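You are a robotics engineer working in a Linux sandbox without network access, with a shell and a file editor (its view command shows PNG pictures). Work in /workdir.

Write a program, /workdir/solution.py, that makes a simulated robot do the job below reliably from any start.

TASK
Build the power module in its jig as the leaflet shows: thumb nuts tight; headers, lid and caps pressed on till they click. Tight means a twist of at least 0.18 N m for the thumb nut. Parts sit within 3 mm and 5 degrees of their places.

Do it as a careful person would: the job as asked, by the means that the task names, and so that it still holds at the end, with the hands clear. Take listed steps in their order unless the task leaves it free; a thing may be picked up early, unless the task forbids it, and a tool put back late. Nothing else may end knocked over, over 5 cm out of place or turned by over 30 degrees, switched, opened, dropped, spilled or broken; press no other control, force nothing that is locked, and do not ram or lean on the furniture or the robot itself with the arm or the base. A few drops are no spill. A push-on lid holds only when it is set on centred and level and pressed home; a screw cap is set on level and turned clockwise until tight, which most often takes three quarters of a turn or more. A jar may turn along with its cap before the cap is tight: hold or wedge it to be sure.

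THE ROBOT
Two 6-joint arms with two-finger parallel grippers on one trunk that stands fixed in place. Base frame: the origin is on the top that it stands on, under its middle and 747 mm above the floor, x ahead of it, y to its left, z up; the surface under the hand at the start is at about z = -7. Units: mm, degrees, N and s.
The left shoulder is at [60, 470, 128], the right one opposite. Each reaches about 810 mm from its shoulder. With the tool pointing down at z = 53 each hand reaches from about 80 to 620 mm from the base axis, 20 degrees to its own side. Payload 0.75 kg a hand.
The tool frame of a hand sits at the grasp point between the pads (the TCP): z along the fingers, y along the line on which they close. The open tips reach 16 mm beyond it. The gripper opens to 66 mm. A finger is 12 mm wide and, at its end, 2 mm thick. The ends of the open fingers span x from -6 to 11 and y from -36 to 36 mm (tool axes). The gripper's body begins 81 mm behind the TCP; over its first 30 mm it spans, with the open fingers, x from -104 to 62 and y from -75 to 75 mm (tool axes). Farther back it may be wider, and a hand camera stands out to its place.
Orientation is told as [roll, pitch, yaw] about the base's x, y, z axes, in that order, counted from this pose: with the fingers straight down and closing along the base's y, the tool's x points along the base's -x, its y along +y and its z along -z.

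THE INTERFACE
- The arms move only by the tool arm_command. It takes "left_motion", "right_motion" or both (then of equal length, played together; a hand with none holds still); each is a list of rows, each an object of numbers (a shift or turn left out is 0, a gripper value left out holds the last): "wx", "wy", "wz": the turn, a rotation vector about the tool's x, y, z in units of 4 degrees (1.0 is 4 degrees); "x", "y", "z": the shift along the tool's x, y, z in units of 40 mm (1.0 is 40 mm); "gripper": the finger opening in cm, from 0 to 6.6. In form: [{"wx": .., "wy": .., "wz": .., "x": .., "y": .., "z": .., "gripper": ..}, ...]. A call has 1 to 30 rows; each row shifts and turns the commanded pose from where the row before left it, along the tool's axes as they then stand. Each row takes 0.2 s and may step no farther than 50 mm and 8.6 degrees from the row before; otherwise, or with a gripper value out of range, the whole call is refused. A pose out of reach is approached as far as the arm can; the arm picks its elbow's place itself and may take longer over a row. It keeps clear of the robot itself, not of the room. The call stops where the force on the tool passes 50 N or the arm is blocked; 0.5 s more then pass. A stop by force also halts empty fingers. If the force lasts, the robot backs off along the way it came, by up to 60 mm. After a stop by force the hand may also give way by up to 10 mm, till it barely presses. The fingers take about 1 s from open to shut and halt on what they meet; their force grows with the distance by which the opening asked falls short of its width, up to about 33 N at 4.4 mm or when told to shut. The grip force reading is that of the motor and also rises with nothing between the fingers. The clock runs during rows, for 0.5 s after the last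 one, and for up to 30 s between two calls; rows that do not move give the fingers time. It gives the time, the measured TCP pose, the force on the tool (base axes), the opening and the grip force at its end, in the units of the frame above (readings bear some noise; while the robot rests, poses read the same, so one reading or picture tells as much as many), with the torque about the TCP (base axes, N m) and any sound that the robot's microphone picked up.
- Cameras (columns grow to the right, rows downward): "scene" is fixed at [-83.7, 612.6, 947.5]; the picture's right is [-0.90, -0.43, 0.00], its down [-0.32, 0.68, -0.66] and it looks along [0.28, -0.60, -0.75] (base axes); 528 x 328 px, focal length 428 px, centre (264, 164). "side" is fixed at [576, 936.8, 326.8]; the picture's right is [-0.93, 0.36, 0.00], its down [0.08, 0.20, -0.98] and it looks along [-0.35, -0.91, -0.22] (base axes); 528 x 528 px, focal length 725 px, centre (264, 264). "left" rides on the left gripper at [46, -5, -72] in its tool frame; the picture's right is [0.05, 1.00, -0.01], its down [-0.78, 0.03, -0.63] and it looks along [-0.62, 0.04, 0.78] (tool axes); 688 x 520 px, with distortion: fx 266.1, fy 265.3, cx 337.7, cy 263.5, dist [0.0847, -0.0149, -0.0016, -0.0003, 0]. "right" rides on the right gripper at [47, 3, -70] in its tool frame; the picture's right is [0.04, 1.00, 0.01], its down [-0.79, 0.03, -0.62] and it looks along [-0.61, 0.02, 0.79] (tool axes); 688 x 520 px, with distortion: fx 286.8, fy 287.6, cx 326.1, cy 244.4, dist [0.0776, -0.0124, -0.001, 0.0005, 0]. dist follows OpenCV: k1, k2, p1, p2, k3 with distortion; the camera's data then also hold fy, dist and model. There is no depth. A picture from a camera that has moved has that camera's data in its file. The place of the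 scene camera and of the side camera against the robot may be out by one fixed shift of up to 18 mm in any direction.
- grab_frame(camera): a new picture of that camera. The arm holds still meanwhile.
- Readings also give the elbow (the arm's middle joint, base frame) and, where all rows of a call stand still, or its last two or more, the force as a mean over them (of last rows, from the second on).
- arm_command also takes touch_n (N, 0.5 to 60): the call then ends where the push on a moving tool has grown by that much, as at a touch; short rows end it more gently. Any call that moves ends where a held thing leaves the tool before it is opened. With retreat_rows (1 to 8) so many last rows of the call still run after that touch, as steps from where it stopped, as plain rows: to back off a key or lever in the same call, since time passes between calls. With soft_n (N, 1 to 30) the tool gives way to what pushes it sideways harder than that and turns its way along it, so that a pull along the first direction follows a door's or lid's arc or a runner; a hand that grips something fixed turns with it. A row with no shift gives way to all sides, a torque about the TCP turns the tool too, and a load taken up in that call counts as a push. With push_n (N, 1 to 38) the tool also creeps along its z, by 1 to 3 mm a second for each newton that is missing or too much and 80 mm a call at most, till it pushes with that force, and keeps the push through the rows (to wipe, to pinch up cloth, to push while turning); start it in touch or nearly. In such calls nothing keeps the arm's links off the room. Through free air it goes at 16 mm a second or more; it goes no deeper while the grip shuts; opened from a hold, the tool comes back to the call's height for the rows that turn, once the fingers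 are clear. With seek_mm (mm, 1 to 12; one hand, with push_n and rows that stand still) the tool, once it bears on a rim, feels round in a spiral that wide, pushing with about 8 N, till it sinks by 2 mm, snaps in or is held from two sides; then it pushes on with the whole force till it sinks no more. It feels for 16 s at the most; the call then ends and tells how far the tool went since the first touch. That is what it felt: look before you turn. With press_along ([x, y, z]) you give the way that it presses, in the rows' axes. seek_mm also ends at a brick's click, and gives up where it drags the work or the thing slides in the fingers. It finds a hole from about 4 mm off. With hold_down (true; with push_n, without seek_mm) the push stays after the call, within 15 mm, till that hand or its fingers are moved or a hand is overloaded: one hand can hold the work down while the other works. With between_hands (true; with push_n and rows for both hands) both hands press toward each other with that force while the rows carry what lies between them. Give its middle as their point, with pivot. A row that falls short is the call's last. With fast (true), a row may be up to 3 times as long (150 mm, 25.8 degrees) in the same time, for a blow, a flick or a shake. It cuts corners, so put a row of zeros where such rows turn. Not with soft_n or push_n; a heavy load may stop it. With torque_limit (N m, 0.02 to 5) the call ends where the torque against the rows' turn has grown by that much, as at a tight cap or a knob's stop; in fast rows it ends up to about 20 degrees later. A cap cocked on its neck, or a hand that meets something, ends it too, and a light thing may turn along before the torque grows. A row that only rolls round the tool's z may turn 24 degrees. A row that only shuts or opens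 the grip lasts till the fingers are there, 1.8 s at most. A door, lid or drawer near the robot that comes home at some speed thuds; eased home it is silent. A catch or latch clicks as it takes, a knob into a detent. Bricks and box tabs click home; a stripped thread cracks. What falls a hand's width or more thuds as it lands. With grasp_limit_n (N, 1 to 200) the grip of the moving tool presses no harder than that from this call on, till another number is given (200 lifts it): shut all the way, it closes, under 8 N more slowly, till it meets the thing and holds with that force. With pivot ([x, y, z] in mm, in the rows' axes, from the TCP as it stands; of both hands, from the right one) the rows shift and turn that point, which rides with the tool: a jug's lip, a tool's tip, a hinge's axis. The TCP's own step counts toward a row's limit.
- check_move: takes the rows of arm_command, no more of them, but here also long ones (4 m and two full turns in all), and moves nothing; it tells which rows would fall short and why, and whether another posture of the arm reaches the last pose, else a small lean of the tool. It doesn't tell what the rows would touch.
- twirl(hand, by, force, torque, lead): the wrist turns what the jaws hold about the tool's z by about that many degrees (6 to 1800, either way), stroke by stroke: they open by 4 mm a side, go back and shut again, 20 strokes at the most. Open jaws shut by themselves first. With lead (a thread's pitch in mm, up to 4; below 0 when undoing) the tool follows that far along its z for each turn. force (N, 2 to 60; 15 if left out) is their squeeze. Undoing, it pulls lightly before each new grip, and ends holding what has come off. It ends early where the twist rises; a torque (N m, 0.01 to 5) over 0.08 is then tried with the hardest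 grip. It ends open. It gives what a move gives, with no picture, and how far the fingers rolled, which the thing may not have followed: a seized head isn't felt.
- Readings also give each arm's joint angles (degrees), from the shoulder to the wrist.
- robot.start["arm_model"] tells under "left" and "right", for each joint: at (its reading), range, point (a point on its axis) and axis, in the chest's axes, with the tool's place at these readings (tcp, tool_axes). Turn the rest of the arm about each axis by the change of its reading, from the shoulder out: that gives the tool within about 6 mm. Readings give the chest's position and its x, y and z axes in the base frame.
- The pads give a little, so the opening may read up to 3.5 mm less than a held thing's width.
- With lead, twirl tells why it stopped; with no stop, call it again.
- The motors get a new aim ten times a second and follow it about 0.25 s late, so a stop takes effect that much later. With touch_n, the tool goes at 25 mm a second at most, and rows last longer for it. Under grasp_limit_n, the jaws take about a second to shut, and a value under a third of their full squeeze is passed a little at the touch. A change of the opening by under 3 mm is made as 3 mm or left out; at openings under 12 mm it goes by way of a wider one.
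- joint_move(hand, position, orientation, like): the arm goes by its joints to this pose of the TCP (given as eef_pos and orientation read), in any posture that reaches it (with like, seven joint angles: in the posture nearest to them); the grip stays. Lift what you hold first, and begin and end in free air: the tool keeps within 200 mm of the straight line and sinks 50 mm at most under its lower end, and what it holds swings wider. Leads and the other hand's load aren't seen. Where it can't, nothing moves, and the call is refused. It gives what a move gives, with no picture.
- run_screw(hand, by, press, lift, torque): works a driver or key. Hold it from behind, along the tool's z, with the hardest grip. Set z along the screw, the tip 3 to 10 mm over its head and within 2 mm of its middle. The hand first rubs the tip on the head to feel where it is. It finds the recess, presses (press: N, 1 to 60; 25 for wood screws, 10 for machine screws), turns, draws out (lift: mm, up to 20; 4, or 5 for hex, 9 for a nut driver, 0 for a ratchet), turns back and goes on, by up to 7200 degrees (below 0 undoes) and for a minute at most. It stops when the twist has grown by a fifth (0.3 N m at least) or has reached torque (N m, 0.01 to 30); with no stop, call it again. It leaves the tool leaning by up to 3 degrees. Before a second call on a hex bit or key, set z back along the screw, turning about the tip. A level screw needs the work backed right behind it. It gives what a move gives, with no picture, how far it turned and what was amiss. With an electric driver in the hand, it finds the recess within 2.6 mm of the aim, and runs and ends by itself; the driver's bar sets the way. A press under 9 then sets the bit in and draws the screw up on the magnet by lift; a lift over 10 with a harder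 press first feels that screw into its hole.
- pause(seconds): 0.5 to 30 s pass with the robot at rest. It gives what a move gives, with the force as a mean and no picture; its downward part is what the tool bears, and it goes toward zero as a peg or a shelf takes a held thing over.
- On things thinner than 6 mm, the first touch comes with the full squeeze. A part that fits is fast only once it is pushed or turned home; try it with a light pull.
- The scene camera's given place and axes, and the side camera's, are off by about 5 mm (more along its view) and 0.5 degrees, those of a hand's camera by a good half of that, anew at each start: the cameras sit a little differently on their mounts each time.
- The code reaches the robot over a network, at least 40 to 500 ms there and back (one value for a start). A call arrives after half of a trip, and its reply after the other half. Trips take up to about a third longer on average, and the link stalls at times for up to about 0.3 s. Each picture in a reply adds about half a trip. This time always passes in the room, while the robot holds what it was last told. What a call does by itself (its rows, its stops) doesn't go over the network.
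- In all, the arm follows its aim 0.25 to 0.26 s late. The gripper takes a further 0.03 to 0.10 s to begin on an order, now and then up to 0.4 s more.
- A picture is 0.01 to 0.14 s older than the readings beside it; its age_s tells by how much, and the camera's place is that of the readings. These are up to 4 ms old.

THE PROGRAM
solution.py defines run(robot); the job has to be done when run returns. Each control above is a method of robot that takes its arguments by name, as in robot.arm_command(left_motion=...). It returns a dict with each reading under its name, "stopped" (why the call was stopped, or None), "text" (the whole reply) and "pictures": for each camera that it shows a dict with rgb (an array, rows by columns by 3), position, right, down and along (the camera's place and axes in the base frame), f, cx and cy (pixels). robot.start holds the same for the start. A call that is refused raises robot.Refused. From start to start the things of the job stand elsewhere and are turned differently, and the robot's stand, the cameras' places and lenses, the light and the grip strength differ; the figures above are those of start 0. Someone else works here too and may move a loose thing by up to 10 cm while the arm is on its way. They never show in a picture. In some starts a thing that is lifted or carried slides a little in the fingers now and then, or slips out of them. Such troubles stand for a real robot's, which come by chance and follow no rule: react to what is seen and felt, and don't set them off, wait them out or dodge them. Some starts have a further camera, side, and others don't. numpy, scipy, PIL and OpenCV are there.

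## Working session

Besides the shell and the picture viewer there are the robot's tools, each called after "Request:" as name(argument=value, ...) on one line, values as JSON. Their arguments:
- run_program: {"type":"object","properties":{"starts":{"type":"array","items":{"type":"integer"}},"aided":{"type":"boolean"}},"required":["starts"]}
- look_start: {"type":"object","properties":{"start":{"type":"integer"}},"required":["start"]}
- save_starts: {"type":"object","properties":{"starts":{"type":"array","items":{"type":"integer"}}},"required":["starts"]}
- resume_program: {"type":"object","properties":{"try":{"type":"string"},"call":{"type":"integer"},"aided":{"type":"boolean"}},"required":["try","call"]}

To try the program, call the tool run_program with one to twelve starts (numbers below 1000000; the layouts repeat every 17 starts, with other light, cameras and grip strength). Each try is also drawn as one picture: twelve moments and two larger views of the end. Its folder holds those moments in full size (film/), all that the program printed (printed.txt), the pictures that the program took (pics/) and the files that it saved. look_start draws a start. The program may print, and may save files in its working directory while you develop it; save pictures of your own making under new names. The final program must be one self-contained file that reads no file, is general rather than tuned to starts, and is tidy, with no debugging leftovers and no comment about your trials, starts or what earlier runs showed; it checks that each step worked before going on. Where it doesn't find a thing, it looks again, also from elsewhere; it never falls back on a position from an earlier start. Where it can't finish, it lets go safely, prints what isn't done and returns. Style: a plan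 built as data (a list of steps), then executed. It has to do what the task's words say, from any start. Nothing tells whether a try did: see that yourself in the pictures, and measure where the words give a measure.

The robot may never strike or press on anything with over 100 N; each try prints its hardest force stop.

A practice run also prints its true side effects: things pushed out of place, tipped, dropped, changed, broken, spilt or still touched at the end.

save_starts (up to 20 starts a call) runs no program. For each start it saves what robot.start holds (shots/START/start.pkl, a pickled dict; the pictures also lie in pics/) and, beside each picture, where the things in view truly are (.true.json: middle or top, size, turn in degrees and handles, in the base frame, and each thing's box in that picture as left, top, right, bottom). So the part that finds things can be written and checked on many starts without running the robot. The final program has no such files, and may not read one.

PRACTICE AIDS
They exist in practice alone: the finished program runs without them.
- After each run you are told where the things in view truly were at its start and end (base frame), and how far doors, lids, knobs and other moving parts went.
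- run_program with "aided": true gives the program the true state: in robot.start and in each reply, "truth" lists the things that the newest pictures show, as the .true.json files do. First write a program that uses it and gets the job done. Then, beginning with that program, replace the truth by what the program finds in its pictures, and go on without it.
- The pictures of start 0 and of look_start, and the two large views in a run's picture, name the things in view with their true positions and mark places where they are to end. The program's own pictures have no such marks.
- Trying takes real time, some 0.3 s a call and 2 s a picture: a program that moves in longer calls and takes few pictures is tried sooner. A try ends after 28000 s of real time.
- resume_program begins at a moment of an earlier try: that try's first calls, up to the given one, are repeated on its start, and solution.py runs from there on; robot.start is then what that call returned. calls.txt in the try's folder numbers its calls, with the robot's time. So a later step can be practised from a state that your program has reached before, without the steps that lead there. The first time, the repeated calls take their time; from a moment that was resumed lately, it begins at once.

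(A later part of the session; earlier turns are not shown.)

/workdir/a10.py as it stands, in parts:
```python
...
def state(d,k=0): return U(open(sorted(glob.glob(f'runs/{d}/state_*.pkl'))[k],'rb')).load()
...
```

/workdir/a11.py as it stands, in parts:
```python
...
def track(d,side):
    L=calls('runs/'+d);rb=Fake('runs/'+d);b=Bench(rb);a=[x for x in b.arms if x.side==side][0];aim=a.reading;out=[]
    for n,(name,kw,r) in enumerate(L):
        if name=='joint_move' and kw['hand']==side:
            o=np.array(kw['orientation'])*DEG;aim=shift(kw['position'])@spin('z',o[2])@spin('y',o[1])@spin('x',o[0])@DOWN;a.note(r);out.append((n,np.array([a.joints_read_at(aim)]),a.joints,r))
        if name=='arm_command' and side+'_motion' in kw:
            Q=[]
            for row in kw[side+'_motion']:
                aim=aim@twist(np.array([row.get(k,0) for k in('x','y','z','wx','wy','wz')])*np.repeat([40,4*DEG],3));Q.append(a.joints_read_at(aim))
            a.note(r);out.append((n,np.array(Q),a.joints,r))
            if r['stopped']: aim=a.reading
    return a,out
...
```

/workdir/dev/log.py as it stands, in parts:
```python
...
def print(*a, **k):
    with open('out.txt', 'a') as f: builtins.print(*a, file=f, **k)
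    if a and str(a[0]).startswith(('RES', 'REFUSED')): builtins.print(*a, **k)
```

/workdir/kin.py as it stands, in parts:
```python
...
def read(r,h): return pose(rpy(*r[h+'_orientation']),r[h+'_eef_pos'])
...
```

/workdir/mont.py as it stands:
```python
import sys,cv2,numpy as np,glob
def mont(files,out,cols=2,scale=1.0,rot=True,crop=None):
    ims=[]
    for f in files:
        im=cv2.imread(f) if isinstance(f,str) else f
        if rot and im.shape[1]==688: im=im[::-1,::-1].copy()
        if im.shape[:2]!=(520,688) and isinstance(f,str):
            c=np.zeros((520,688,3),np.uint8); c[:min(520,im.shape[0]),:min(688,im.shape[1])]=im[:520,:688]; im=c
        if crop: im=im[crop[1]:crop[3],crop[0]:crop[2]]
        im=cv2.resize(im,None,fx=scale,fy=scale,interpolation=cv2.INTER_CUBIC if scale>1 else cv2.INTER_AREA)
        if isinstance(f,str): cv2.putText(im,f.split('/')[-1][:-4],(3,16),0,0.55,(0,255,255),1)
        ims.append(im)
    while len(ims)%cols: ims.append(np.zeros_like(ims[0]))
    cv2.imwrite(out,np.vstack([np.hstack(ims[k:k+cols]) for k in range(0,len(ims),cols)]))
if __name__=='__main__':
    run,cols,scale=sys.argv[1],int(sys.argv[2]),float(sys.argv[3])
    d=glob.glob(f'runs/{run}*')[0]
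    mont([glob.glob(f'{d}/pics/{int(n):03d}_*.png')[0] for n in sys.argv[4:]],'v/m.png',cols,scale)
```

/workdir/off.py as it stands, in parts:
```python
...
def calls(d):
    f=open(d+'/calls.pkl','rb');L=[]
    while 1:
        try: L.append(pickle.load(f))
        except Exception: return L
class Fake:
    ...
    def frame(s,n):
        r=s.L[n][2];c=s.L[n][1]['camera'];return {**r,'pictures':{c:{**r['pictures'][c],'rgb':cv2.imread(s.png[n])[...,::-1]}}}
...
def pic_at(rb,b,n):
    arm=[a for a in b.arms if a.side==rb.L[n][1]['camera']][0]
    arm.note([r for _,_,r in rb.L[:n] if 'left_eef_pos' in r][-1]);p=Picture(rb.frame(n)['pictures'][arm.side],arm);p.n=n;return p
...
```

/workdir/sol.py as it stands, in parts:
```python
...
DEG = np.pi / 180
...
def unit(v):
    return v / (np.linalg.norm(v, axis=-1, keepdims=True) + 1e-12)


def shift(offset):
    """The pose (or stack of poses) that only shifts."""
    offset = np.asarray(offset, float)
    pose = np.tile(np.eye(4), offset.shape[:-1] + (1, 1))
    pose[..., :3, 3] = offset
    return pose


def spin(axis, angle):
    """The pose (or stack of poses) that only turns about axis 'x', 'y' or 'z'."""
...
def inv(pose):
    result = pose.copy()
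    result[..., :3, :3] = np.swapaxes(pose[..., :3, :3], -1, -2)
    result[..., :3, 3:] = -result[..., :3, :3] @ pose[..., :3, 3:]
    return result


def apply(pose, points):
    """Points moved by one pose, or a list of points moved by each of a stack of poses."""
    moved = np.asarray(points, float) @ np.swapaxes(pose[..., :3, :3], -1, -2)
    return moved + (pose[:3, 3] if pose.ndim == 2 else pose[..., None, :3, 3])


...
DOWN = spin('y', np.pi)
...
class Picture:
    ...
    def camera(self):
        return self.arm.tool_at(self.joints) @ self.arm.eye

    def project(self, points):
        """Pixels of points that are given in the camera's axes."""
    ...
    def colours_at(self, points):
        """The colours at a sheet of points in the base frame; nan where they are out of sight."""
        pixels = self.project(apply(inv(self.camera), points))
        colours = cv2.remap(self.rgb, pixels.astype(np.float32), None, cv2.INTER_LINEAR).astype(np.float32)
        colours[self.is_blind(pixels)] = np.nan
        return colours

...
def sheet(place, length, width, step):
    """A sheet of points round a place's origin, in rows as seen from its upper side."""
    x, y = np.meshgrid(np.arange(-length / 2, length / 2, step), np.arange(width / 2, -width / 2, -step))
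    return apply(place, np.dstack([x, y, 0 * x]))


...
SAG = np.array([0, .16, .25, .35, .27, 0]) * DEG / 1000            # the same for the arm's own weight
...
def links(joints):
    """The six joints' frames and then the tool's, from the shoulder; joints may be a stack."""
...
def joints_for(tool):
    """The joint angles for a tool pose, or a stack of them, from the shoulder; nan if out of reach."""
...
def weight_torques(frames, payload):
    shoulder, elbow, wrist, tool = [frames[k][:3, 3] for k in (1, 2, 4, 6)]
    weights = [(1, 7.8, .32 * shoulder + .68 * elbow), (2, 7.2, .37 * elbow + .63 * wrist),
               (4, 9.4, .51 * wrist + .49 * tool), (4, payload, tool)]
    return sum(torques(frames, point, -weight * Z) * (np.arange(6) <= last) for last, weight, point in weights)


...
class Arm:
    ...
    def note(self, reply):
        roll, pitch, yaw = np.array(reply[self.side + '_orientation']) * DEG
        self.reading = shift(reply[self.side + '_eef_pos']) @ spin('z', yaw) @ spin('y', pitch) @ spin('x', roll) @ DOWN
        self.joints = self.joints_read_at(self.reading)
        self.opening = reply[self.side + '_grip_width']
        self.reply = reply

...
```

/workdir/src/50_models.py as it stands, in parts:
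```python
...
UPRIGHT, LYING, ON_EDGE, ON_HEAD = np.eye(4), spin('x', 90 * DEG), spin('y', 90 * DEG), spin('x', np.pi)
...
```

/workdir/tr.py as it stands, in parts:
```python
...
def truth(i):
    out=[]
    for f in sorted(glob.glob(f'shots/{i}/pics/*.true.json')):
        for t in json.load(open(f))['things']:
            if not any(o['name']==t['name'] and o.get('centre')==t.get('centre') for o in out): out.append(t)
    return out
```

```bash
cd /workdir; cat off.py a7.py a10.py sn.py tr.py; ls; ls runs; df -h /workdir | tail -1; cat shots/0/pics/*scene.true.json | head -c 5000
```

```text
"""offline helpers: replay of logged runs"""
import os
os.environ["OMP_NUM_THREADS"]=os.environ["OPENBLAS_NUM_THREADS"]="1"
from sol import *
import sol,pickle,glob,time,sys
from mont import mont
np.set_printoptions(precision=2,suppress=True,linewidth=220)
U6=np.array([1,1,1,DEG,DEG,DEG])
def calls(d):
    f=open(d+'/calls.pkl','rb');L=[]
    while 1:
        try: L.append(pickle.load(f))
        except Exception: return L
class Fake:
    class Refused(Exception): pass
    def __init__(s,d): s.d=d;s.L=calls(d);s.start=s.L[0][2];s.n=0;s.png=dict(zip([n for n,c in enumerate(s.L) if c[0]=='grab_frame'],sorted([f for f in glob.glob(d+'/pics/*.png') if '/000_' not in f],key=lambda f:int(f.split('/')[-1].split('_')[0]))))
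    def frame(s,n):
        r=s.L[n][2];c=s.L[n][1]['camera'];return {**r,'pictures':{c:{**r['pictures'][c],'rgb':cv2.imread(s.png[n])[...,::-1]}}}
    def grab_frame(s,camera): s.n+=1;return s.frame(s.n)
def pic_at(rb,b,n):
    arm=[a for a in b.arms if a.side==rb.L[n][1]['camera']][0]
    arm.note([r for _,_,r in rb.L[:n] if 'left_eef_pos' in r][-1]);p=Picture(rb.frame(n)['pictures'][arm.side],arm);p.n=n;return p
def survey_dir(i): return [d for d in sorted(glob.glob(f'runs/0[01]?_start{i}')) if os.path.exists(d+'/cal.pkl')][-1]
def load(i,cal='cal2.pkl'):
    d=survey_dir(i);rb=Fake(d);b=Bench(rb);c=Calibration(b,np.eye(4));v,m=pickle.load(open(f'{d}/{cal}','rb'))
    for k,a in enumerate(b.arms): a.mount=m[k];a.errors=v[18*k:][:18];a.calibrated=True
    c.values=v[:len(c.values)].copy();c.publish()
    return b,c,[pic_at(rb,b,n) for n,(name,kw,r) in enumerate(rb.L) if name=='grab_frame']
def sheet2(T,x0,x1,y0,y1,step):
    x,y=np.meshgrid(np.arange(x0,x1,step),np.arange(y1,y0,-step));return apply(T,np.dstack([x,y,0*x]))
def draw(p,items,k=2,camera=None,others=()):
    im=cv2.resize(p.rgb[...,::-1],None,fx=k,fy=k,interpolation=cv2.INTER_CUBIC);allp=[]
    for sh,T in items:
        for u in visible_edges(View(p,p.camera if camera is None else camera),sh,T,others)[1]:
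            allp.append(u*k);cv2.circle(im,tuple(np.rint(((u+.5)*k-.5)*16).astype(int)),14,(255,0,255),-1,cv2.LINE_AA,4)
    return im,np.array(allp)
def crop(p,items,size=260,camera=None,others=(),text='',pad=.62):
    u=draw(p,items,1,camera,others)[1]
    if not len(u): return np.zeros((size,size,3),np.uint8)
    c=(u.min(0)+u.max(0))/2;r=np.ptp(u,axis=0).max()*pad+3;k=int(np.ceil(size/2/r))
    im=cv2.resize(cv2.getRectSubPix(draw(p,items,k,camera,others)[0],(int(2*r*k),)*2,tuple(c*k)),(size,size),interpolation=cv2.INTER_AREA)[::-1,::-1].copy()
    cv2.putText(im,text,(3,14),0,.45,(0,255,255));return im

def load2(i):
    from tr import truth
    b,c,P=load(i)
    for a in b.arms:
        a.grey=np.nanmedian(np.vstack([p.colours_at(sheet(b.fixtures[n].place@shift([0,0,5.5]),180,220,12)).reshape(-1,3) for n in ('left tray','right tray') for p in P if p.arm is a]),0)
    b.shapes={n:model(k.model,b.scale) for n,k in KINDS.items()}
    return b,c,P
from off import *
def seats(b):
    s=b.scale;J=b.fixtures['jig'].place;f=lambda x,y,z:J@shift(np.array([x,y,z+BED])*s)
    return [('plate',f(0,0,0),0),('housing',f(0,0,4),0)]+[('nut',f(k*72,0,10),5) for k in BOTH]+[('substrate',f(k*PITCH,6.5,4),0) for k in THREE]+[(n+' header',f(k*PITCH,-20.4,12),0) for k,n in zip(THREE,('blue','green','yellow'))]+[('lid',f(0,6.3,12),12)]+[('cap',f(k*PITCH,14.5,28),0) for k in THREE]
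if __name__=='__main__':
  for i in map(int,sys.argv[1:]):
    b,c,P=load2(i);L,leaf=pickle.load(open(survey_dir(i)+'/parts.pkl','rb'));b.parts=[Part(n,b.shapes[n],T) for n,T in L];b.fixtures['leaflet']=Thing('leaflet',model('leaflet'),leaf);b.unknown_height=0;o=[];t0=time.time()
    for n,S,h in seats(b):
        C=[p for p in b.parts if p.name==n and not p.seated]
        if not C: continue
        p=C[0];level_across(p);g=best_grasp(b,p,turned(p,shift(h*Z)@S))
        if g:
            a,t=p.place@inv(g.hold),g.target@inv(g.hold)
            o.append('%s %s%.1f %d/%d%s'%(n[:4],g.arm.side[0],g.cost,angle_between(a[:3,2],-Z)/DEG,angle_between(t[:3,2],-Z)/DEG,'' if abs(a[2,0])<.3 else 'u' if a[2,0]>0 else 'd'))
        else: o.append('%s NONE %s'%(n[:4],p.middle.round()))
        p.place=S;p.seated=True
    print(i,'%.1fs'%(time.time()-t0),' | '.join(o))
from off import *
import off
class U(pickle.Unpickler):
    def persistent_load(s,k): return None if k=='ROBOT' else getattr(sol,k)
def state(d,k=0): return U(open(sorted(glob.glob(f'runs/{d}/state_*.pkl'))[k],'rb')).load()
def pics(d,b,lo=0,hi=9999):
    rb=Fake('runs/'+d);return [pic_at(rb,b,n) for n in rb.png if lo<=n<=hi]
if __name__=='__main__':
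  ims=[]
  for d in ('010_start1','010_start5','010_start0'):
    b=state(d)[0];J=b.fixtures['jig'].place;s=b.scale;C=[]
    for p in pics(d,b,5,150):
        for k in BOTH:
            x=apply(J,np.array([k*72,0,BED+12])*s);e=p.camera[:3,3]-x;q=apply(inv(p.camera),x)
            if q[2]>10 and not p.is_blind(p.project(q)) and p.opening>60: C.append((np.linalg.norm(e)/np.sin(angle_between(e,Z))/p.lens[0,0],p,x,e))
    for _,p,x,e in sorted(C,key=lambda c:c[0])[:6]:
        im=np.nan_to_num(p.colours_at(sheet(shift(x)@spin('z',np.arctan2(e[1],e[0])+90*DEG)@spin('x',90*DEG),24*s,34*s,.1*s)))[:340,:240,::-1].astype(np.uint8).copy()
        for h in range(0,30,5): cv2.line(im,(0,290-10*h),(15,290-10*h),(0,255,255));cv2.putText(im,str(h),(18,294-10*h),0,.4,(0,255,255))
        for w in (-3,-2,2,3): cv2.line(im,(120+10*w,0),(120+10*w,40),(0,255,255))
        ims.append(im)
  mont(ims,'v/m.png',6,1,False)
import sys,glob,cv2
from mont import mont
fs=[]
for a in sys.argv[1:]:
    d,*r=a.split(':');F=sorted(glob.glob(f'runs/{d}/snaps/*.jpg'),key=lambda f:int(f.split('/')[-1].split('_')[1]))
    if len(r)==2: F=[f for f in F if int(r[0])<=int(f.split('/')[-1][:4])<=int(r[1])]
    if len(r)==1: F=[f for f in F if r[0] in f.split('/')[-1]]
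    fs+=F
mont([cv2.imread(f) for f in fs[:30]],'v/m.png',min(6,len(fs)),1,False);print(len(fs))
import json,glob
def truth(i):
    out=[]
    for f in sorted(glob.glob(f'shots/{i}/pics/*.true.json')):
        for t in json.load(open(f))['things']:
            if not any(o['name']==t['name'] and o.get('centre')==t.get('centre') for o in out): out.append(t)
    return out
__pycache__
a1.py
a10.py
a11.py
a12.py
a2.py
a3.py
a4.py
a5.py
a6.py
a7.py
a8.py
a9.py
an1.py
an10.py
an11.py
an12.py
an13.py
an14.py
an15.py
an16.py
an2.py
an3.py
an4.py
an5.py
an6.py
an7.py
an8.py
an9.py
ba.py
build.py
dev
jig0.pkl
jig1.pkl
kin.py
lay.py
mont.py
off.py
par1.pkl
par2.pkl
parts.pkl
pics
poses.pkl
poses2.pkl
recal.py
runs
shots
sn.py
sol.py
solution.py
src
start0
tr.py
v
vis0.py
002_start0
003_start0
003_start17
003_start34
004_start0
005_start0
006_start0
007_start0
008_start0
008_start1
009_start10
009_start11
009_start12
009_start13
009_start2
009_start3
009_start4
009_start5
009_start6
009_start7
009_start8
009_start9
010_start0
010_start1
010_start11
010_start5
011_start5
012_start1
/dev/vda        252G  3.3G   78G   4% /
{"time_s": 0.0, "things": [{"name": "copper base plate", "centre": [313.0, 196.0, 8.0], "size": [156.0, 51.0, 4.0], "yaw": -92.0, "tilt": 0, "foot_top_z": [7.0, 10.0], "box": [174, 215, 223, 273]}, {"name": "module housing", "centre": [199.0, 226.0, 7.0], "size": [156.0, 51.0, 15.0], "yaw": 133.0, "tilt": 5, "foot_top_z": [-7.0, 22.0], "box": [218, 241, 250, 302]}, {"name": "chip substrate", "centre": [437.0, -349.0, 10.0], "size": [29.0, 33.0, 35.0], "yaw": 180.0, "tilt": 0, "foot_top_z": [-7.0, 28.0], "box": [245, 91, 258, 105]}, {"name": "chip substrate", "centre": [300.0, -266.0, 16.0], "size": [29.0, 33.0, 35.0], "yaw": -151.0, "tilt": 0, "foot_top_z": [-2.0, 33.0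], "box": [274, 117, 284, 132]}, {"name": "chip substrate", "centre": [194.0, -455.0, 13.0], "size": [29.0, 33.0, 35.0], "yaw": -128.0, "tilt": 10, "foot_top_z": [-8.0, 34.0], "box": [325, 91, 338, 105]}, {"name": "thumb nut", "centre": [427.0, -471.0, 5.0], "size": [25.0, 25.0, 33.0], "yaw": -18.0, "tilt": 90, "foot_top_z": [-7.0, 18.0], "box": [265, 74, 275, 83]}, {"name": "thumb nut", "centre": [386.0, -217.0, 5.0], "size": [25.0, 25.0, 33.0], "yaw": -141.0, "tilt": 90, "foot_top_z": [-7.0, 18.0], "box": [241, 124, 253, 133]}, {"name": "blue signal header", "centre": [40.0, -145.0, -4.0], "size": [17.0, 8.0, 25.0], "yaw": 38.0, "tilt": 90, "foot_top_z": [-7.0, 0.0], "box": [342, 179, 351, 188]}, {"name": "green signal header", "centre": [306.0, -328.0, 2.0], "size": [17.0, 8.0, 25.0], "yaw": 152.0, "tilt": 90, "foot_top_z": [-2.0, 6.0], "box": [281, 110, 290, 118]}, {"name": "yellow signal header", "centre": [0.0, -193.0, -4.0], "size": [17.0, 8.0, 25.0], "yaw": 30.0, "tilt": 90, "foot_top_z": [-7.0, 0.0], "box": [362, 172, 370, 181]}, {"name": "module lid", "centre": [448.0, 82.0, 4.0], "size": [106.0, 39.0, 14.0], "yaw": -96.0, "tilt": 5, "foot_top_z": [-8.0, 16.0], "box": [158, 175, 195, 208]}, {"name": "terminal cap", "centre": [59.0, -305.0, -1.0], "size": [18.0, 18.0, 14.0], "yaw": -160.0, "tilt": 0, "foot_top_z": [-7.0, 6.0], "box": [355, 140, 361, 147]}, {"name": "terminal cap", "centre": [163.0, -97.0, -1.0], "size": [18.0, 18.0, 14.0], "yaw": -75.0, "tilt": 0, "foot_top_z": [-7.0, 6.0], "box": [296, 177, 303, 185]}, {"name": "terminal cap", "centre": [75.0, -53.0, -1.0], "size": [18.0, 18.0, 14.0], "yaw": -23.0, "tilt": 0, "foot_top_z": [-7.0, 6.0], "box": [320, 199, 327, 208]}, {"name": "leaflet", "centre": [573.0, -106.0, 125.0], "size": [420.0, 193.0, 265.0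], "yaw": -102.0, "tilt": 0, "foot_top_z": [-7.0, 258.0], "box": [81, 23, 244, 195]}]}
```

```bash
cd /workdir; ls v; ls runs/010_start5 runs/010_start5/film; grep -n HEADERVIEW runs/010_start*/out.txt; cat mont.py; cat runs/010_start5/out.txt | cut -c1-220 | tail -90
```

```text
m.png
m1.png
scenes0.png
scenes1.png
scenes2.png
runs/010_start5:
calls.pkl
calls.txt
film
film.png
out.txt
pics
printed.txt
snaps
solution.py
state_0084.pkl
state_0100.pkl
state_0123.pkl
state_0130.pkl
state_0170.pkl
state_0177.pkl
state_0199.pkl
state_0206.pkl

runs/010_start5/film:
00_0s.png
01_19s.png
02_42s.png
03_68s.png
04_91s.png
05_111s.png
06_132s.png
07_176s.png
08_210s.png
09_263s.png
10_309s.png
11_345s.png
runs/010_start0/out.txt:23:HEADERVIEW blue header 89
runs/010_start0/out.txt:24:HEADERVIEW blue header 91
runs/010_start0/out.txt:25:HEADERVIEW blue header 93
runs/010_start0/out.txt:26:HEADERVIEW green header 95
runs/010_start0/out.txt:27:HEADERVIEW green header 97
runs/010_start0/out.txt:28:HEADERVIEW green header 99
runs/010_start0/out.txt:29:HEADERVIEW yellow header 101
runs/010_start0/out.txt:30:HEADERVIEW yellow header 103
runs/010_start0/out.txt:31:HEADERVIEW yellow header 105
runs/010_start1/out.txt:21:HEADERVIEW green header 87
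runs/010_start1/out.txt:22:HEADERVIEW green header 89
runs/010_start1/out.txt:23:HEADERVIEW green header 91
runs/010_start1/out.txt:24:HEADERVIEW blue header 94
runs/010_start1/out.txt:25:HEADERVIEW blue header 96
runs/010_start1/out.txt:26:HEADERVIEW blue header 99
runs/010_start1/out.txt:27:HEADERVIEW yellow header 101
runs/010_start1/out.txt:28:HEADERVIEW yellow header 103
runs/010_start1/out.txt:29:HEADERVIEW yellow header 105
runs/010_start5/out.txt:22:HEADERVIEW green header 86
runs/010_start5/out.txt:23:HEADERVIEW green header 88
runs/010_start5/out.txt:24:HEADERVIEW green header 90
runs/010_start5/out.txt:25:HEADERVIEW yellow header 92
runs/010_start5/out.txt:26:HEADERVIEW yellow header 94
runs/010_start5/out.txt:27:HEADERVIEW yellow header 96
runs/010_start5/out.txt:28:HEADERVIEW blue header 98
runs/010_start5/out.txt:29:HEADERVIEW blue header 100
import sys,cv2,numpy as np,glob
def mont(files,out,cols=2,scale=1.0,rot=True,crop=None):
    ims=[]
    for f in files:
        im=cv2.imread(f) if isinstance(f,str) else f
        if rot and im.shape[1]==688: im=im[::-1,::-1].copy()
        if im.shape[:2]!=(520,688) and isinstance(f,str):
            c=np.zeros((520,688,3),np.uint8); c[:min(520,im.shape[0]),:min(688,im.shape[1])]=im[:520,:688]; im=c
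        if crop: im=im[crop[1]:crop[3],crop[0]:crop[2]]
        im=cv2.resize(im,None,fx=scale,fy=scale,interpolation=cv2.INTER_CUBIC if scale>1 else cv2.INTER_AREA)
        if isinstance(f,str): cv2.putText(im,f.split('/')[-1][:-4],(3,16),0,0.55,(0,255,255),1)
        ims.append(im)
    while len(ims)%cols: ims.append(np.zeros_like(ims[0]))
    cv2.imwrite(out,np.vstack([np.hstack(ims[k:k+cols]) for k in range(0,len(ims),cols)]))
if __name__=='__main__':
    run,cols,scale=sys.argv[1],int(sys.argv[2]),float(sys.argv[3])
    d=glob.glob(f'runs/{run}*')[0]
    mont([glob.glob(f'{d}/pics/{int(n):03d}_*.png')[0] for n in sys.argv[4:]],'v/m.png',cols,scale)
    down [-0.19 -0.08  1.06] [-0.12  0.05 -0.3   0.25  0.37 -0.1 ]
    down [ 0.58 -0.5  -0.5 ] [ 0.02  0.33 -0.49  0.05  0.33 -0.22]
    down [ 0.73  0.04 -0.51] [ 0.07 -0.05  0.19  0.01 -0.3   0.1 ]
  in hand #121 0.94 77 [-0.09 -0.02 -0.04] [-0.3  -0.02 -0.01]
    align jig 0.99 25 [ 0.12 -0.15 -0.11]
  over seat [-0.09 -0.62 21.79 -0.34  0.17 -0.03]
    lower 8 [-0.16  0.34  5.68] [1.9, -7.4, 10.2]
  lowered [ 0.24 -0.57 19.46 -0.45  0.37 -0.08]
  in hand #123 0.9 77 [-0.07 -0.07 -0.24] [ 0.19  0.76 -0.11]
    align jig 0.99 25 [ 0.1  -0.2  -0.01]
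STATE 123 clock 215.0 cpu 18
    align jig 0.99 70 [ 0.27 -0.11 -0.4 ]
    align jig 0.71 58 [ 0.06  0.31 -0.16]
RES plate #130 seated 0.98 [ 1.4  -0.39 19.77  0.29 -0.03 -0.04] nominal [-1.42  0.4  20.08]
STATE 130 clock 222.8 cpu 18
== housing
  close 0.9372038694567218 [ 0.21 -0.21  0.03  0.01  0.07 -0.04]
  last look #136 0.94 [ 0.    0.26  0.18 -0.03  0.04 -0.  ]
    down [-1.92  0.01  0.44] [ 0.05 -0.33  0.25 -0.42  0.14  0.01]
    down [ 0.44  0.68 -1.16] [ 0.08  0.12  0.18  0.17 -0.44  0.29]
  gripped #141 52.5 of 53.2 23.1 [ 0.39  0.14  0.39 -0.1   0.2   0.  ]
  in hand #144 0.96 194 [ 0.07  0.18 -0.63] [-0.08 -0.17 -0.35]
    align jig 0.0 0 [0. 0. 0.]
    down [ 3.42 -0.99  1.8 ] [ 0.18  0.09 -0.51  0.3   0.01  0.08]
    down [0.11 0.6  1.94] [-0.07 -0.2  -0.01  0.26  0.22 -0.04]
    down [0.67 0.03 1.67] [ 0.05 -0.08 -0.18  0.04  0.2   0.02]
    down [ 1.61 -0.35  1.86] [ 0.09  0.07 -0.49  0.14  0.34  0.04]
    down [ 1.1  -0.67  1.67] [ 0.12 -0.14 -0.07 -0.1  -0.14  0.1 ]
  in hand #150 0.96 194 [ 0.03  0.01 -0.35] [0.13 0.36 0.04]
    align jig 0.0 0 [0. 0. 0.]
  over seat [ 0.84  0.88 20.27 -0.18  0.    0.  ]
    down [-0.16  0.54  1.88] [-0.   -0.23  0.06  0.02  0.17  0.37]
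    down [ 1.1  -0.14  1.54] [ 0.08 -0.29  0.23  0.08 -0.33 -0.2 ]
    down [ 3.06 -0.21  1.38] [ 0.3   0.08 -0.42 -0.01  0.13  0.27]
    down [ 0.87 -0.15  1.06] [ 0.04 -0.03 -0.15  0.11  0.08 -0.02]
    down [-0.75 -0.66  0.97] [-0.11 -0.04 -0.11  0.02  0.07 -0.14]
  in hand #156 0.96 194 [ 0.05 -0.   -0.95] [0.08 0.06 0.07]
    align jig 0.0 0 [0. 0. 0.]
  over seat [ 0.39 -0.91 20.16 -0.05 -0.02 -0.04]
    down [-0.33 -0.44  1.59] [-0.06 -0.21  0.06  0.03 -0.08 -0.15]
    down [ -0.39   0.44 -10.39] [ 0.03  1.02  0.18 -0.14 -0.51  0.14]
    down [-1.77  1.04 -2.6 ] [-0.01  0.03  0.45 -0.3  -0.16 -0.04]
    down [-2.22  0.04 -2.43] [-0.19  0.35 -0.16 -0.07  0.3  -0.04]
    down [-2.24  0.34 -2.4 ] [-0.09  0.11  0.26 -0.31 -0.07  0.29]
  in hand #162 0.96 193 [-0.   -0.   -0.43] [-0.1  -0.3  -0.06]
    align jig 0.0 0 [0. 0. 0.]
  over seat [-0.86 -2.07 16.27 -0.24 -0.04 -0.26]
    down [-0.23  0.22 -3.34] [-0.08  0.14  0.39  0.17 -0.48 -0.16]
    down [-1.83 -0.72  0.5 ] [-0.2   0.13 -0.33 -0.02  0.39 -0.19]
    down [-0.39  1.18 -0.95] [ 0.06  0.02  0.16 -0.11  0.12 -0.13]
    down [0.3  0.64 0.18] [ 0.04 -0.15  0.23  0.05 -0.11 -0.19]
    down [-1.04  0.78 -0.19] [-0.06 -0.1   0.22 -0.02  0.06 -0.07]
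  in hand #168 0.95 193 [-0.    0.   -0.01] [-0.01  0.01 -0.  ]
    align jig 0.0 0 [0. 0. 0.]
  over seat [-1.01 -0.8  18.06 -0.04  0.18  0.01]
    lower 8 [ 0.82 -0.31  0.28] [-1.4, 0.7, 1.9]
    lower 13.3 [ 0.16 -0.3   3.41] [1.6, -3.0, 6.8]
  lowered [-0.    0.02  0.39  0.1  -0.42  0.12]
STATE 170 clock 285.3 cpu 18
    align jig 0.99 71 [ 0.29 -0.16 -0.28]
    align jig 0.99 10 [-0.1   0.04 -0.08]
RES housing #177 seated 0.90 [ 0.01 -0.67  0.17  0.36 -0.43  0.47] nominal [ 0.01 -0.68  4.17]
STATE 177 clock 293.3 cpu 18
== nut
  close 0.794349257976433 [ 0.77  0.42 -0.42  0.42 -0.61  0.01]
  last look #184 0.72 [ 0.03 -0.16 -1.55  0.26 -1.51  0.  ]
    down [-0.1  -0.66  0.86] [ 0.01 -0.22 -0.05 -0.28  0.05 -0.49]
  gripped #188 24.8 of 26.0 22.2 [ 0.5  -0.27  0.35  0.23 -0.3   0.42]
  in hand #191 0.68 58 [-1.01 -0.11 -0.18] [-0.4  -4.7  -0.48]
    align jig 0.98 63 [ 0.11 -0.22  0.3 ]
    align housing 0.0 0 [0. 0. 0.]
    down [1.87 1.27 2.97] [-0.05 -0.16 -0.36 -0.1   0.09 -0.14]
    down [-1.23 -1.14  0.46] [-0.03 -0.28  0.32  0.    0.07 -0.33]
    down [ 1.25  0.23 -0.87] [-0.02  0.17 -0.11  0.02 -0.19 -0.15]
    down [-0.76 -0.1  -0.33] [ 0.01 -0.01  0.19  0.29  0.01 -0.16]
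    down [ 0.73 -0.65 -0.48] [-0.07  0.04 -0.07 -0.29 -0.02 -0.03]
  in hand #197 0.8 60 [-1.84 -0.23  2.74] [-0.3   0.06 -0.36]
    align jig 0.9 60 [-0.12  0.21 -0.17]
    align housing 0.6 11 [-0.11  0.19  0.03]
  over seat [ 0.28  0.48  9.02  0.63 -0.13 -0.  ]
    lower 8 [ 0.25 -0.15  0.73] [0.8, -1.0, 5.3]
    lower 4.8 [-1.13  1.    3.98] [-2.4, -3.6, 9.0]
  lowered [-1.22 -0.15  1.09  0.59  0.58 -0.11]
STATE 199 clock 335.0 cpu 19
    align jig 0.98 109 [ 0.21 -0.01  0.35]
    align housing 0.64 15 [ 0.39  0.22 -0.32]
    align jig 0.99 34 [ 0.03  0.15 -0.08]
    align housing 0.63 22 [0.63 0.16 0.05]
RES nut #206 seated 0.44 [-1.34 -0.15  0.36  0.98  0.69  0.  ] nominal [70.64 -0.15 10.37]
STATE 206 clock 345.3 cpu 19
```

View /workdir/start0/pics/000_side.png

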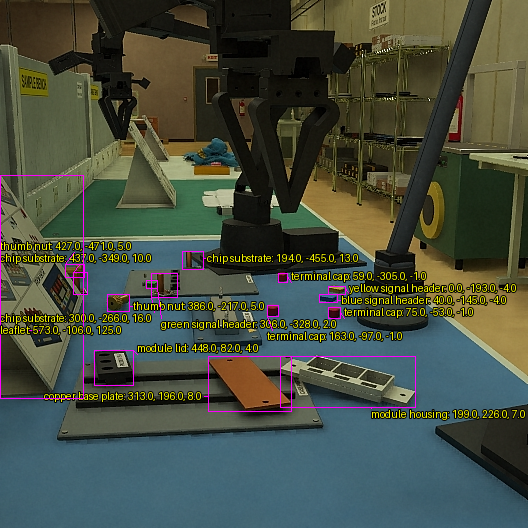

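```bash
cd /workdir; cat > a13.py <<'E'
from a10 import *
import re
ims=[]
for d in ('010_start0','010_start1','010_start5'):
    b=state(d,1)[0];rb=Fake('runs/'+d)
    for nm,n in re.findall(r'HEADERVIEW (\w+ header) (\d+)',open(f'runs/{d}/out.txt').read()):
        p=pic_at(rb,b,int(n));part=[q for q in b.parts if q.name==nm][0]
        c=p.project(apply(inv(p.camera),part.middle));raw=rb.frame(int(n))['pictures'][p.arm.side]['rgb']
        im=cv2.resize(cv2.getRectSubPix(np.ascontiguousarray(raw[...,::-1]),(80,80),tuple(c)),(240,240),interpolation=cv2.INTER_CUBIC)[::-1,::-1].copy()
        e=apply(inv(part.place),p.camera[:3,3])-part.shape.middle
        cv2.putText(im,'%s d%d cos%.2f'%(n,np.linalg.norm(e),unit(e)[2]),(3,14),0,.5,(0,255,255));ims.append(im)
mont(ims,'v/m.png',6,1,False)
E
python3 a13.py
```

```text
(no output)
```

View /workdir/v/m.png

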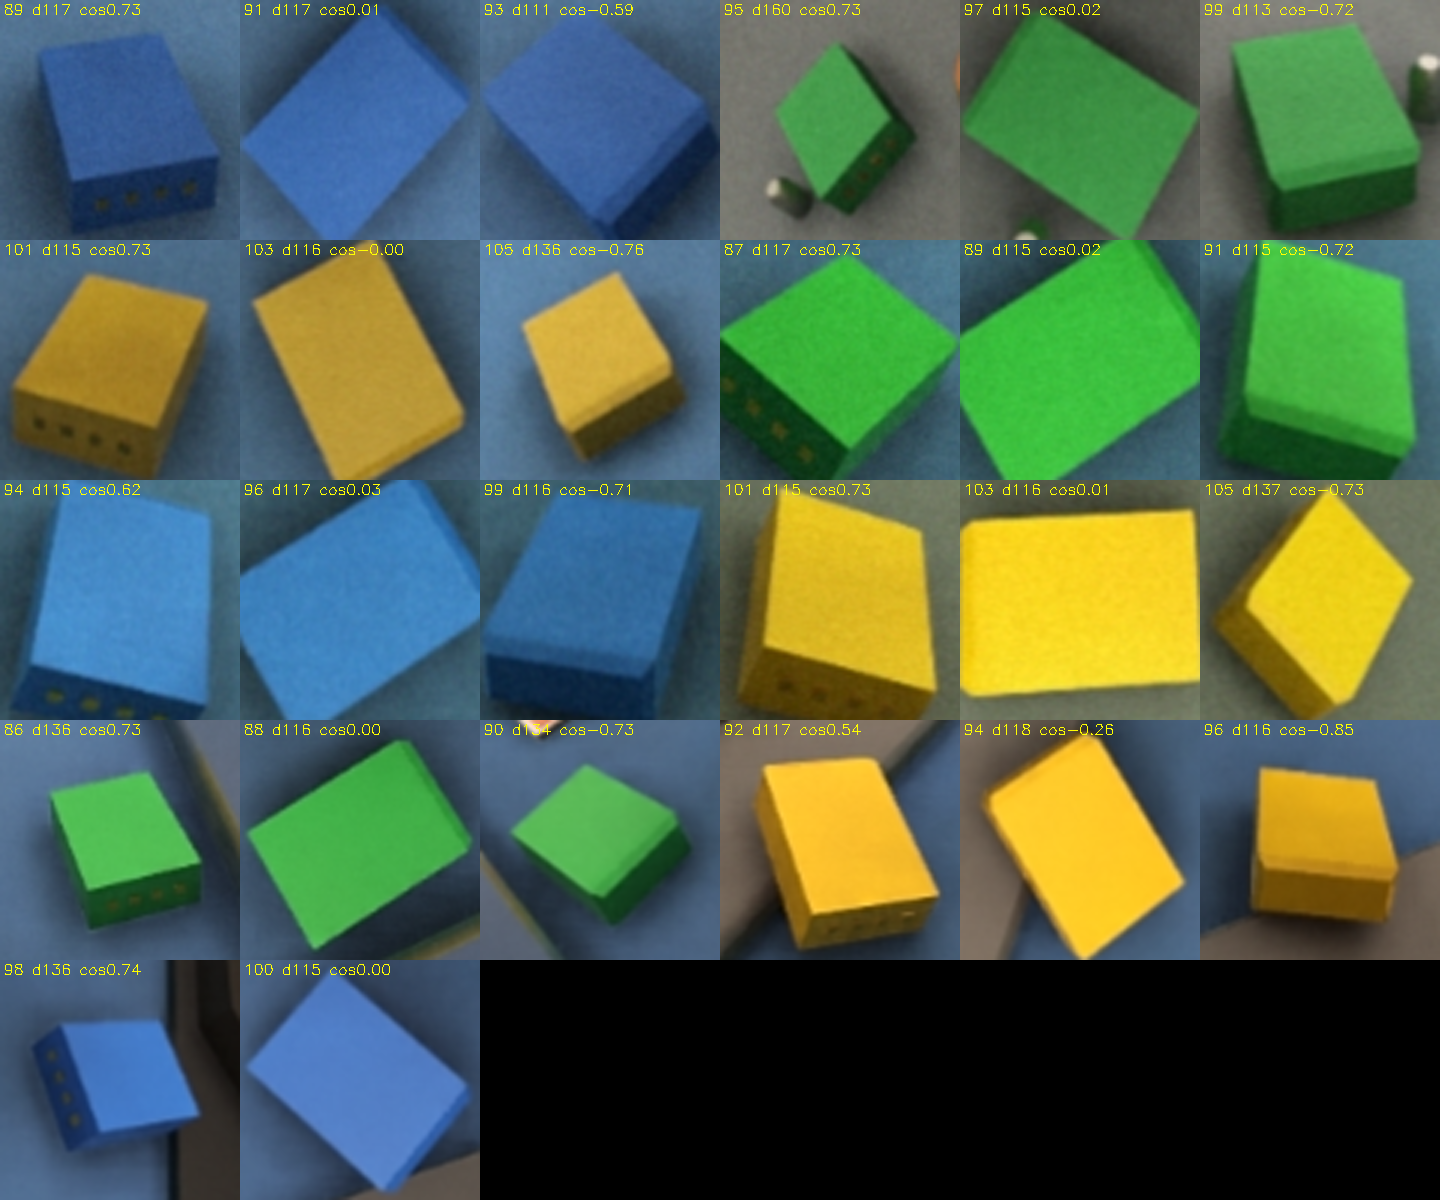

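```bash
cd /workdir; cat > a13.py <<'E'
from a10 import *
import re
ims=[]
def pins(p,place,s):
    face=p.colours_at(sheet(place@shift(26.1*s*Z),15.2*s,4.2*s,.19*s))
    x=(np.arange(face.shape[1])*.19-7.6)
    face=cv2.GaussianBlur(face,(0,0),sigmaX=.1,sigmaY=2.5)
    face=face-cv2.blur(face,(20,1))
    amp=lambda P:np.linalg.norm((face*np.exp(2j*np.pi*x/P)[None,:,None]).mean(1),axis=1)
    a=amp(3.8);r=a.argmax()
    return a[r],a[r]*1.414/np.linalg.norm(face[r].std(0)),[round(float(amp(P)[r]),1) for P in (3.4,3.6,3.8,4,4.2)]
for d in ('010_start0','010_start1','010_start5'):
    b=state(d,1)[0];rb=Fake('runs/'+d);s=b.scale
    for nm,n in re.findall(r'HEADERVIEW (\w+ header) (\d+)',open(f'runs/{d}/out.txt').read()):
        p=pic_at(rb,b,int(n));part=[q for q in b.parts if q.name==nm][0]
        e=apply(inv(part.place),p.camera[:3,3])-part.shape.middle
        if abs(unit(e)[2])<.4: continue
        T=part.place if e[2]>0 else part.place@shift(26.1*s*Z)@ON_HEAD
        print(nm,round(unit(e)[2],2),pins(p,T,s))
        ims.append(np.nan_to_num(p.colours_at(sheet(T@shift(26.1*s*Z),24*s,12*s,.1*s)))[:120,:240,::-1].astype(np.uint8))
mont(ims,'v/m.png',6,1,False)
E
python3 a13.py
```

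```text
blue header 0.73 (np.float64(7.409724600760338), np.float64(0.9220389152224907), [7.1, 8.0, 7.4, 6.0, 4.2])
blue header -0.59 (np.float64(1.0626042941848197), np.float64(0.5191464015216475), [1.1, 1.2, 1.1, 0.8, 0.6])
green header 0.73 (np.float64(3.4447515350027897), np.float64(0.8609035681436448), [3.0, 3.5, 3.4, 3.1, 2.5])
green header -0.72 (np.float64(0.6887803106746399), np.float64(0.48481190257668494), [0.4, 0.6, 0.7, 0.7, 0.6])
yellow header 0.73 (np.float64(8.475291708555842), np.float64(0.9139369154100485), [8.3, 9.1, 8.5, 6.9, 4.9])
yellow header -0.76 (np.float64(0.5105606506032447), np.float64(0.34520780637956755), [0.6, 0.5, 0.5, 0.5, 0.5])
green header 0.73 (np.float64(8.703552623674092), np.float64(0.9465345024454911), [7.9, 9.1, 8.7, 7.3, 5.4])
green header -0.72 (np.float64(0.606024295642856), np.float64(0.44933834357536867), [0.7, 0.7, 0.6, 0.5, 0.4])
blue header 0.62 (np.float64(11.827703321932244), np.float64(0.9351312136276534), [11.1, 12.6, 11.8, 9.7, 7.0])
blue header -0.71 (np.float64(0.5481954707597106), np.float64(0.37017371963054707), [0.5, 0.5, 0.5, 0.5, 0.4])
yellow header 0.73 (np.float64(4.459871721042119), np.float64(0.8958980740138461), [4.2, 4.7, 4.5, 3.7, 2.7])
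yellow header -0.73 (np.float64(1.1402757032759574), np.float64(0.5145863757319858), [0.7, 1.0, 1.1, 1.1, 1.0])
green header 0.73 (np.float64(4.5541761252903745), np.float64(0.9104207296252472), [4.4, 4.9, 4.6, 3.7, 2.7])
green header -0.73 (np.float64(0.7851017401069188), np.float64(0.5528678777300307), [0.6, 0.8, 0.8, 0.6, 0.4])
yellow header 0.54 (np.float64(2.9518142199072575), np.float64(0.8812320994627897), [2.6, 3.0, 3.0, 2.6, 2.1])
yellow header -0.85 (np.float64(0.5498324213465177), np.float64(0.518261906565408), [0.4, 0.5, 0.5, 0.5, 0.5])
blue header 0.74 (np.float64(7.163121463999798), np.float64(0.9307242812694289), [6.6, 7.6, 7.2, 5.8, 4.0])
```

View /workdir/v/m.png

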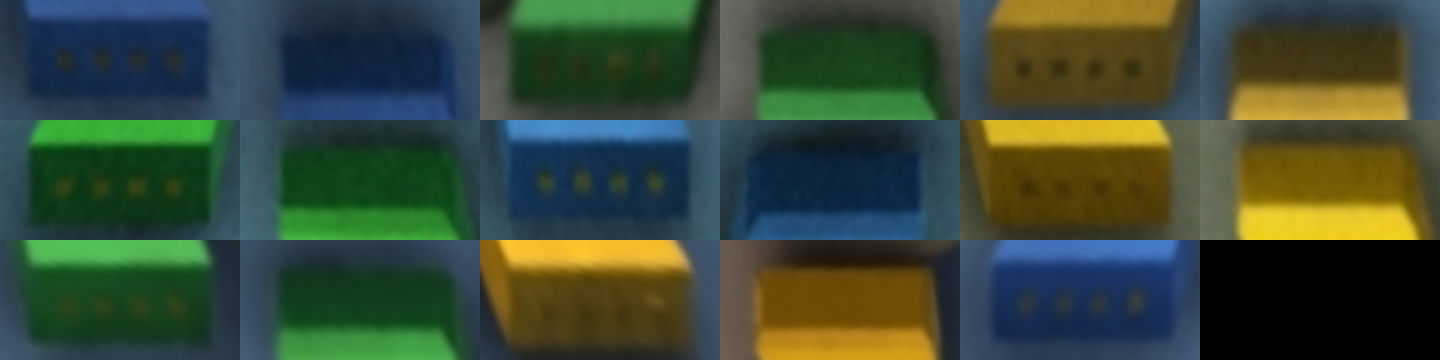

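```bash
cd /workdir
cat a11.py; cat > a14.py <<'E'
from off import *
for d in sys.argv[1:]:
    L=calls('runs/'+d);print(d)
    for n,(name,kw,r) in enumerate(L):
        if name=='joint_move' and 'refused' not in r:
            h=kw['hand'];sh=shift([60,470 if h=='left' else -470,128])
            P=lambda p,o:shift(p)@spin('z',o[2]*DEG)@spin('y',o[1]*DEG)@spin('x',o[0]*DEG)@DOWN
            qa=joints_for(inv(sh)@P(kw['position'],kw['orientation']));qm=joints_for(inv(sh)@P(r[h+'_eef_pos'],r[h+'_orientation']))
            print(n,h,(qm-qa)/DEG,'sag',SAG*weight_torques(links(qm),0)/DEG,np.subtract(r[h+'_eef_pos'],kw['position']),r['clock'])
        elif r.get('stopped'): print(n,name,[l for l in r['text'].split('\n') if not l.startswith(('left','right','chest'))])
E
python3 a14.py 011_start5 012_start1 010_start5 007_start0 006_start0 | cut -c1-330 | head -70
```

```text
from off import *
def track(d,side):
    L=calls('runs/'+d);rb=Fake('runs/'+d);b=Bench(rb);a=[x for x in b.arms if x.side==side][0];aim=a.reading;out=[]
    for n,(name,kw,r) in enumerate(L):
        if name=='joint_move' and kw['hand']==side:
            o=np.array(kw['orientation'])*DEG;aim=shift(kw['position'])@spin('z',o[2])@spin('y',o[1])@spin('x',o[0])@DOWN;a.note(r);out.append((n,np.array([a.joints_read_at(aim)]),a.joints,r))
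        if name=='arm_command' and side+'_motion' in kw:
            Q=[]
            for row in kw[side+'_motion']:
                aim=aim@twist(np.array([row.get(k,0) for k in('x','y','z','wx','wy','wz')])*np.repeat([40,4*DEG],3));Q.append(a.joints_read_at(aim))
            a.note(r);out.append((n,np.array(Q),a.joints,r))
            if r['stopped']: aim=a.reading
    return a,out
if __name__=='__main__':
  for side,rng in (('left',range(120,129)),('left',range(143,156)),('right',range(178,190))):
    a,O=track('010_start1',side)
    for n,Q,q,r in O:
        if n in rng and len(Q)>1:
            sag=SAG*weight_torques(links(q),0)
            print(n,len(Q),'aim',Q[-1]/DEG,'got-aim-sag',(q-Q[-1]-sag)/DEG,'last',(Q[-1]-Q[-min(5,len(Q))])/DEG)
    print()
  a,O=track('010_start11','left');n,Q,q,r=O[-1];print(O[-2][2]/DEG,q/DEG,r['left_eef_pos'],r['left_wrist_force']);print(np.c_[Q/DEG,a.tool_at(Q)[:,:3,3]][::3])
011_start5
1 arm_command ['clock: 219.9', 'the left tool went since the first touch: [0.6, -2.1, -13.9]', 'stopped in row 2 (left hand): it sank and bears again, or is held from two sides; the commanded pose is now the measured one']
2 arm_command ['clock: 229.2', 'the left tool went since the first touch: [-0.9, 1.2, -6.4]', 'stopped in row 2 (left hand): it sank and bears again, or is held from two sides; the commanded pose is now the measured one']
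5 left [-0.3   2.38  0.5   0.13 -0.36 -0.37] sag [ 0.    1.44  1.06 -0.02  0.03  0.  ] [ -2.75   0.41 -24.96] 232.5
6 left [0.32 0.74 0.33 0.12 0.13 0.42] sag [ 0.    1.43  1.05 -0.02  0.02  0.  ] [ 2.17  3.56 -8.74] 233.3
7 left [-0.2   1.64  1.15 -0.19 -0.12  0.03] sag [ 0.    1.43  1.04 -0.02  0.02  0.  ] [ -4.49   4.15 -21.56] 234.1
8 left [0.3  0.63 0.43 0.18 0.04 0.49] sag [ 0.    1.44  1.03 -0.02  0.02  0.  ] [ 2.1   3.88 -8.04] 235.0
9 left [-0.26  2.53  1.45 -0.02 -0.28 -0.1 ] sag [ 0.    1.44  1.03 -0.02  0.02  0.  ] [ -5.14   5.91 -31.31] 235.8
10 left [ 0.28  0.53  0.53  0.14 -0.13  0.45] sag [ 0.    1.44  1.03 -0.01  0.02  0.  ] [ 1.83  3.66 -7.69] 236.7
11 left [-0.38  2.6   1.13  0.13  0.22 -0.47] sag [ 0.    1.44  1.03 -0.02  0.01  0.  ] [ -5.81   6.06 -30.24] 237.5
12 left [0.3  0.71 0.11 0.37 0.24 0.17] sag [ 0.    1.44  1.03 -0.02  0.02  0.  ] [ 2.89  3.52 -7.13] 238.4
13 left [-0.32  2.67  1.27  0.02  0.05 -0.17] sag [ 0.    1.44  1.03 -0.02  0.01  0.  ] [ -5.86   6.42 -31.63] 239.2
14 left [0.48 0.62 0.05 0.32 0.3  0.61] sag [ 0.    1.44  1.02 -0.01  0.02  0.  ] [ 4.3   4.01 -6.04] 240.1
15 left [-0.26  2.59  1.08 -0.16  0.08  0.08] sag [ 0.    1.44  1.03 -0.02  0.01  0.  ] [ -5.57   5.67 -29.87] 240.9
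16 left [ 0.46  0.52  0.34  0.21 -0.    0.25] sag [ 0.    1.44  1.02 -0.01  0.02  0.  ] [ 3.71  3.96 -6.59] 241.8
012_start1
1 arm_command ['clock: 271.9', 'the left tool went since the first touch: [-0.7, 1.3, -6.3]', 'stopped in row 2 (left hand): it sank and bears again, or is held from two sides; the commanded pose is now the measured one']
5 left [-0.33  2.74  0.96  0.21  0.24 -0.33] sag [ 0.    1.42  1.04 -0.    0.01  0.  ] [ -4.28   5.16 -30.3 ] 293.4
6 left [ 0.35  0.86 -0.01 -0.26  0.32  0.54] sag [ 0.    1.42  1.03 -0.    0.01  0.  ] [ 1.64  2.45 -7.81] 294.4
7 left [-0.19  1.88  0.57  0.03  0.26 -0.02] sag [ 0.    1.42  1.03 -0.    0.01  0.  ] [ -3.11   4.02 -20.17] 295.5
8 left [ 0.3   0.71  0.23 -0.16  0.07  0.39] sag [ 0.    1.42  1.01 -0.01  0.01  0.  ] [ 1.42  2.77 -7.62] 296.5
9 left [-0.17  2.54  1.2  -0.01 -0.04 -0.35] sag [ 0.    1.43  1.02 -0.    0.    0.  ] [ -4.04   6.68 -29.37] 297.6
10 left [ 0.29  0.91 -0.04 -0.05  0.34  0.08] sag [ 0.    1.43  1.01 -0.01  0.    0.  ] [ 1.64  2.8  -8.01] 298.6
11 left [-0.24  2.65  1.07  0.06  0.09 -0.2 ] sag [ 0.    1.43  1.01 -0.    0.    0.  ] [ -4.43   6.6  -29.62] 299.5
12 left [ 0.22  0.77  0.12 -0.05  0.23  0.24] sag [ 0.    1.43  1.01 -0.01  0.01  0.  ] [ 0.98  2.82 -7.57] 300.5
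13 left [-0.28  2.59  1.19  0.29 -0.03 -0.18] sag [ 0.    1.43  1.01 -0.    0.    0.  ] [ -4.13   6.93 -29.71] 301.6
14 left [ 0.3   0.65  0.35 -0.15  0.07  0.48] sag [ 0.    1.43  1.01 -0.    0.01  0.  ] [ 1.22  3.38 -7.65] 302.6
15 left [-0.32  2.52  1.34  0.32 -0.09 -0.39] sag [ 0.    1.43  1.01 -0.01  0.    0.  ] [ -4.47   7.24 -29.83] 303.6
16 left [ 0.3   0.58  0.44 -0.13 -0.03  0.11] sag [ 0.    1.43  1.01 -0.01  0.01  0.  ] [ 1.28  3.4  -7.45] 304.6
010_start5
3 left [-0.02  1.43  0.64  0.03  0.21 -0.01] sag [ 0.    1.43  0.99  0.   -0.01  0.  ] [  0.28  -0.54 -15.81] 1.1
4 right [-0.02  0.91  0.97  0.14  0.03 -0.  ] sag [ 0.    0.89  1.03 -0.   -0.    0.  ] [ -0.55  -0.11 -10.76] 1.9Traceback (most recent call last):
  File "/workdir/a14.py", line 3, in <module>
    L=calls('runs/'+d);print(d)
  File "/workdir/off.py", line 10, in calls
    f=open(d+'/calls.pkl','rb');L=[]
FileNotFoundError: [Errno 2] No such file or directory: 'runs/007_start0/calls.pkl'
```

```bash
cd /workdir
ls shots | sort -n | tr '\n' ' '; python3 - <<'E'
from tr import truth
import os,collections
C=collections.defaultdict(list)
for i in sorted(map(int,os.listdir('shots'))):
    for t in truth(i): C[t['name'].split()[-1]].append((t['tilt'],i))
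for k,v in C.items(): print(k,sorted(collections.Counter(5*round(a/5) for a,_ in v).items()))
for i in (0,17,34): 
    if os.path.exists(f'shots/{i}'): print([(t['name'].split()[-1][:4],t['centre'][:2],t['yaw']) for t in truth(i)][:6])
E
```

```text
0 1 2 3 4 5 6 7 8 9 10 11 12 13 14 15 16 17 18 19 plate [(0, 20)]
housing [(0, 6), (5, 10), (10, 3), (15, 1)]
substrate [(0, 54), (10, 4), (15, 2)]
nut [(90, 40)]
header [(70, 3), (75, 1), (90, 54), (105, 1)]
lid [(0, 13), (5, 7)]
cap [(0, 59), (90, 1)]
leaflet [(0, 18)]
[('plat', [313.0, 196.0], -92.0), ('hous', [199.0, 226.0], 133.0), ('subs', [437.0, -349.0], 180.0), ('subs', [300.0, -266.0], -151.0), ('subs', [194.0, -455.0], -128.0), ('nut', [427.0, -471.0], -18.0)]
[('plat', [313.0, 196.0], -92.0), ('hous', [199.0, 226.0], 132.0), ('subs', [437.0, -349.0], 180.0), ('subs', [300.0, -266.0], -151.0), ('subs', [195.0, -455.0], -126.0), ('nut', [427.0, -471.0], -18.0)]
```

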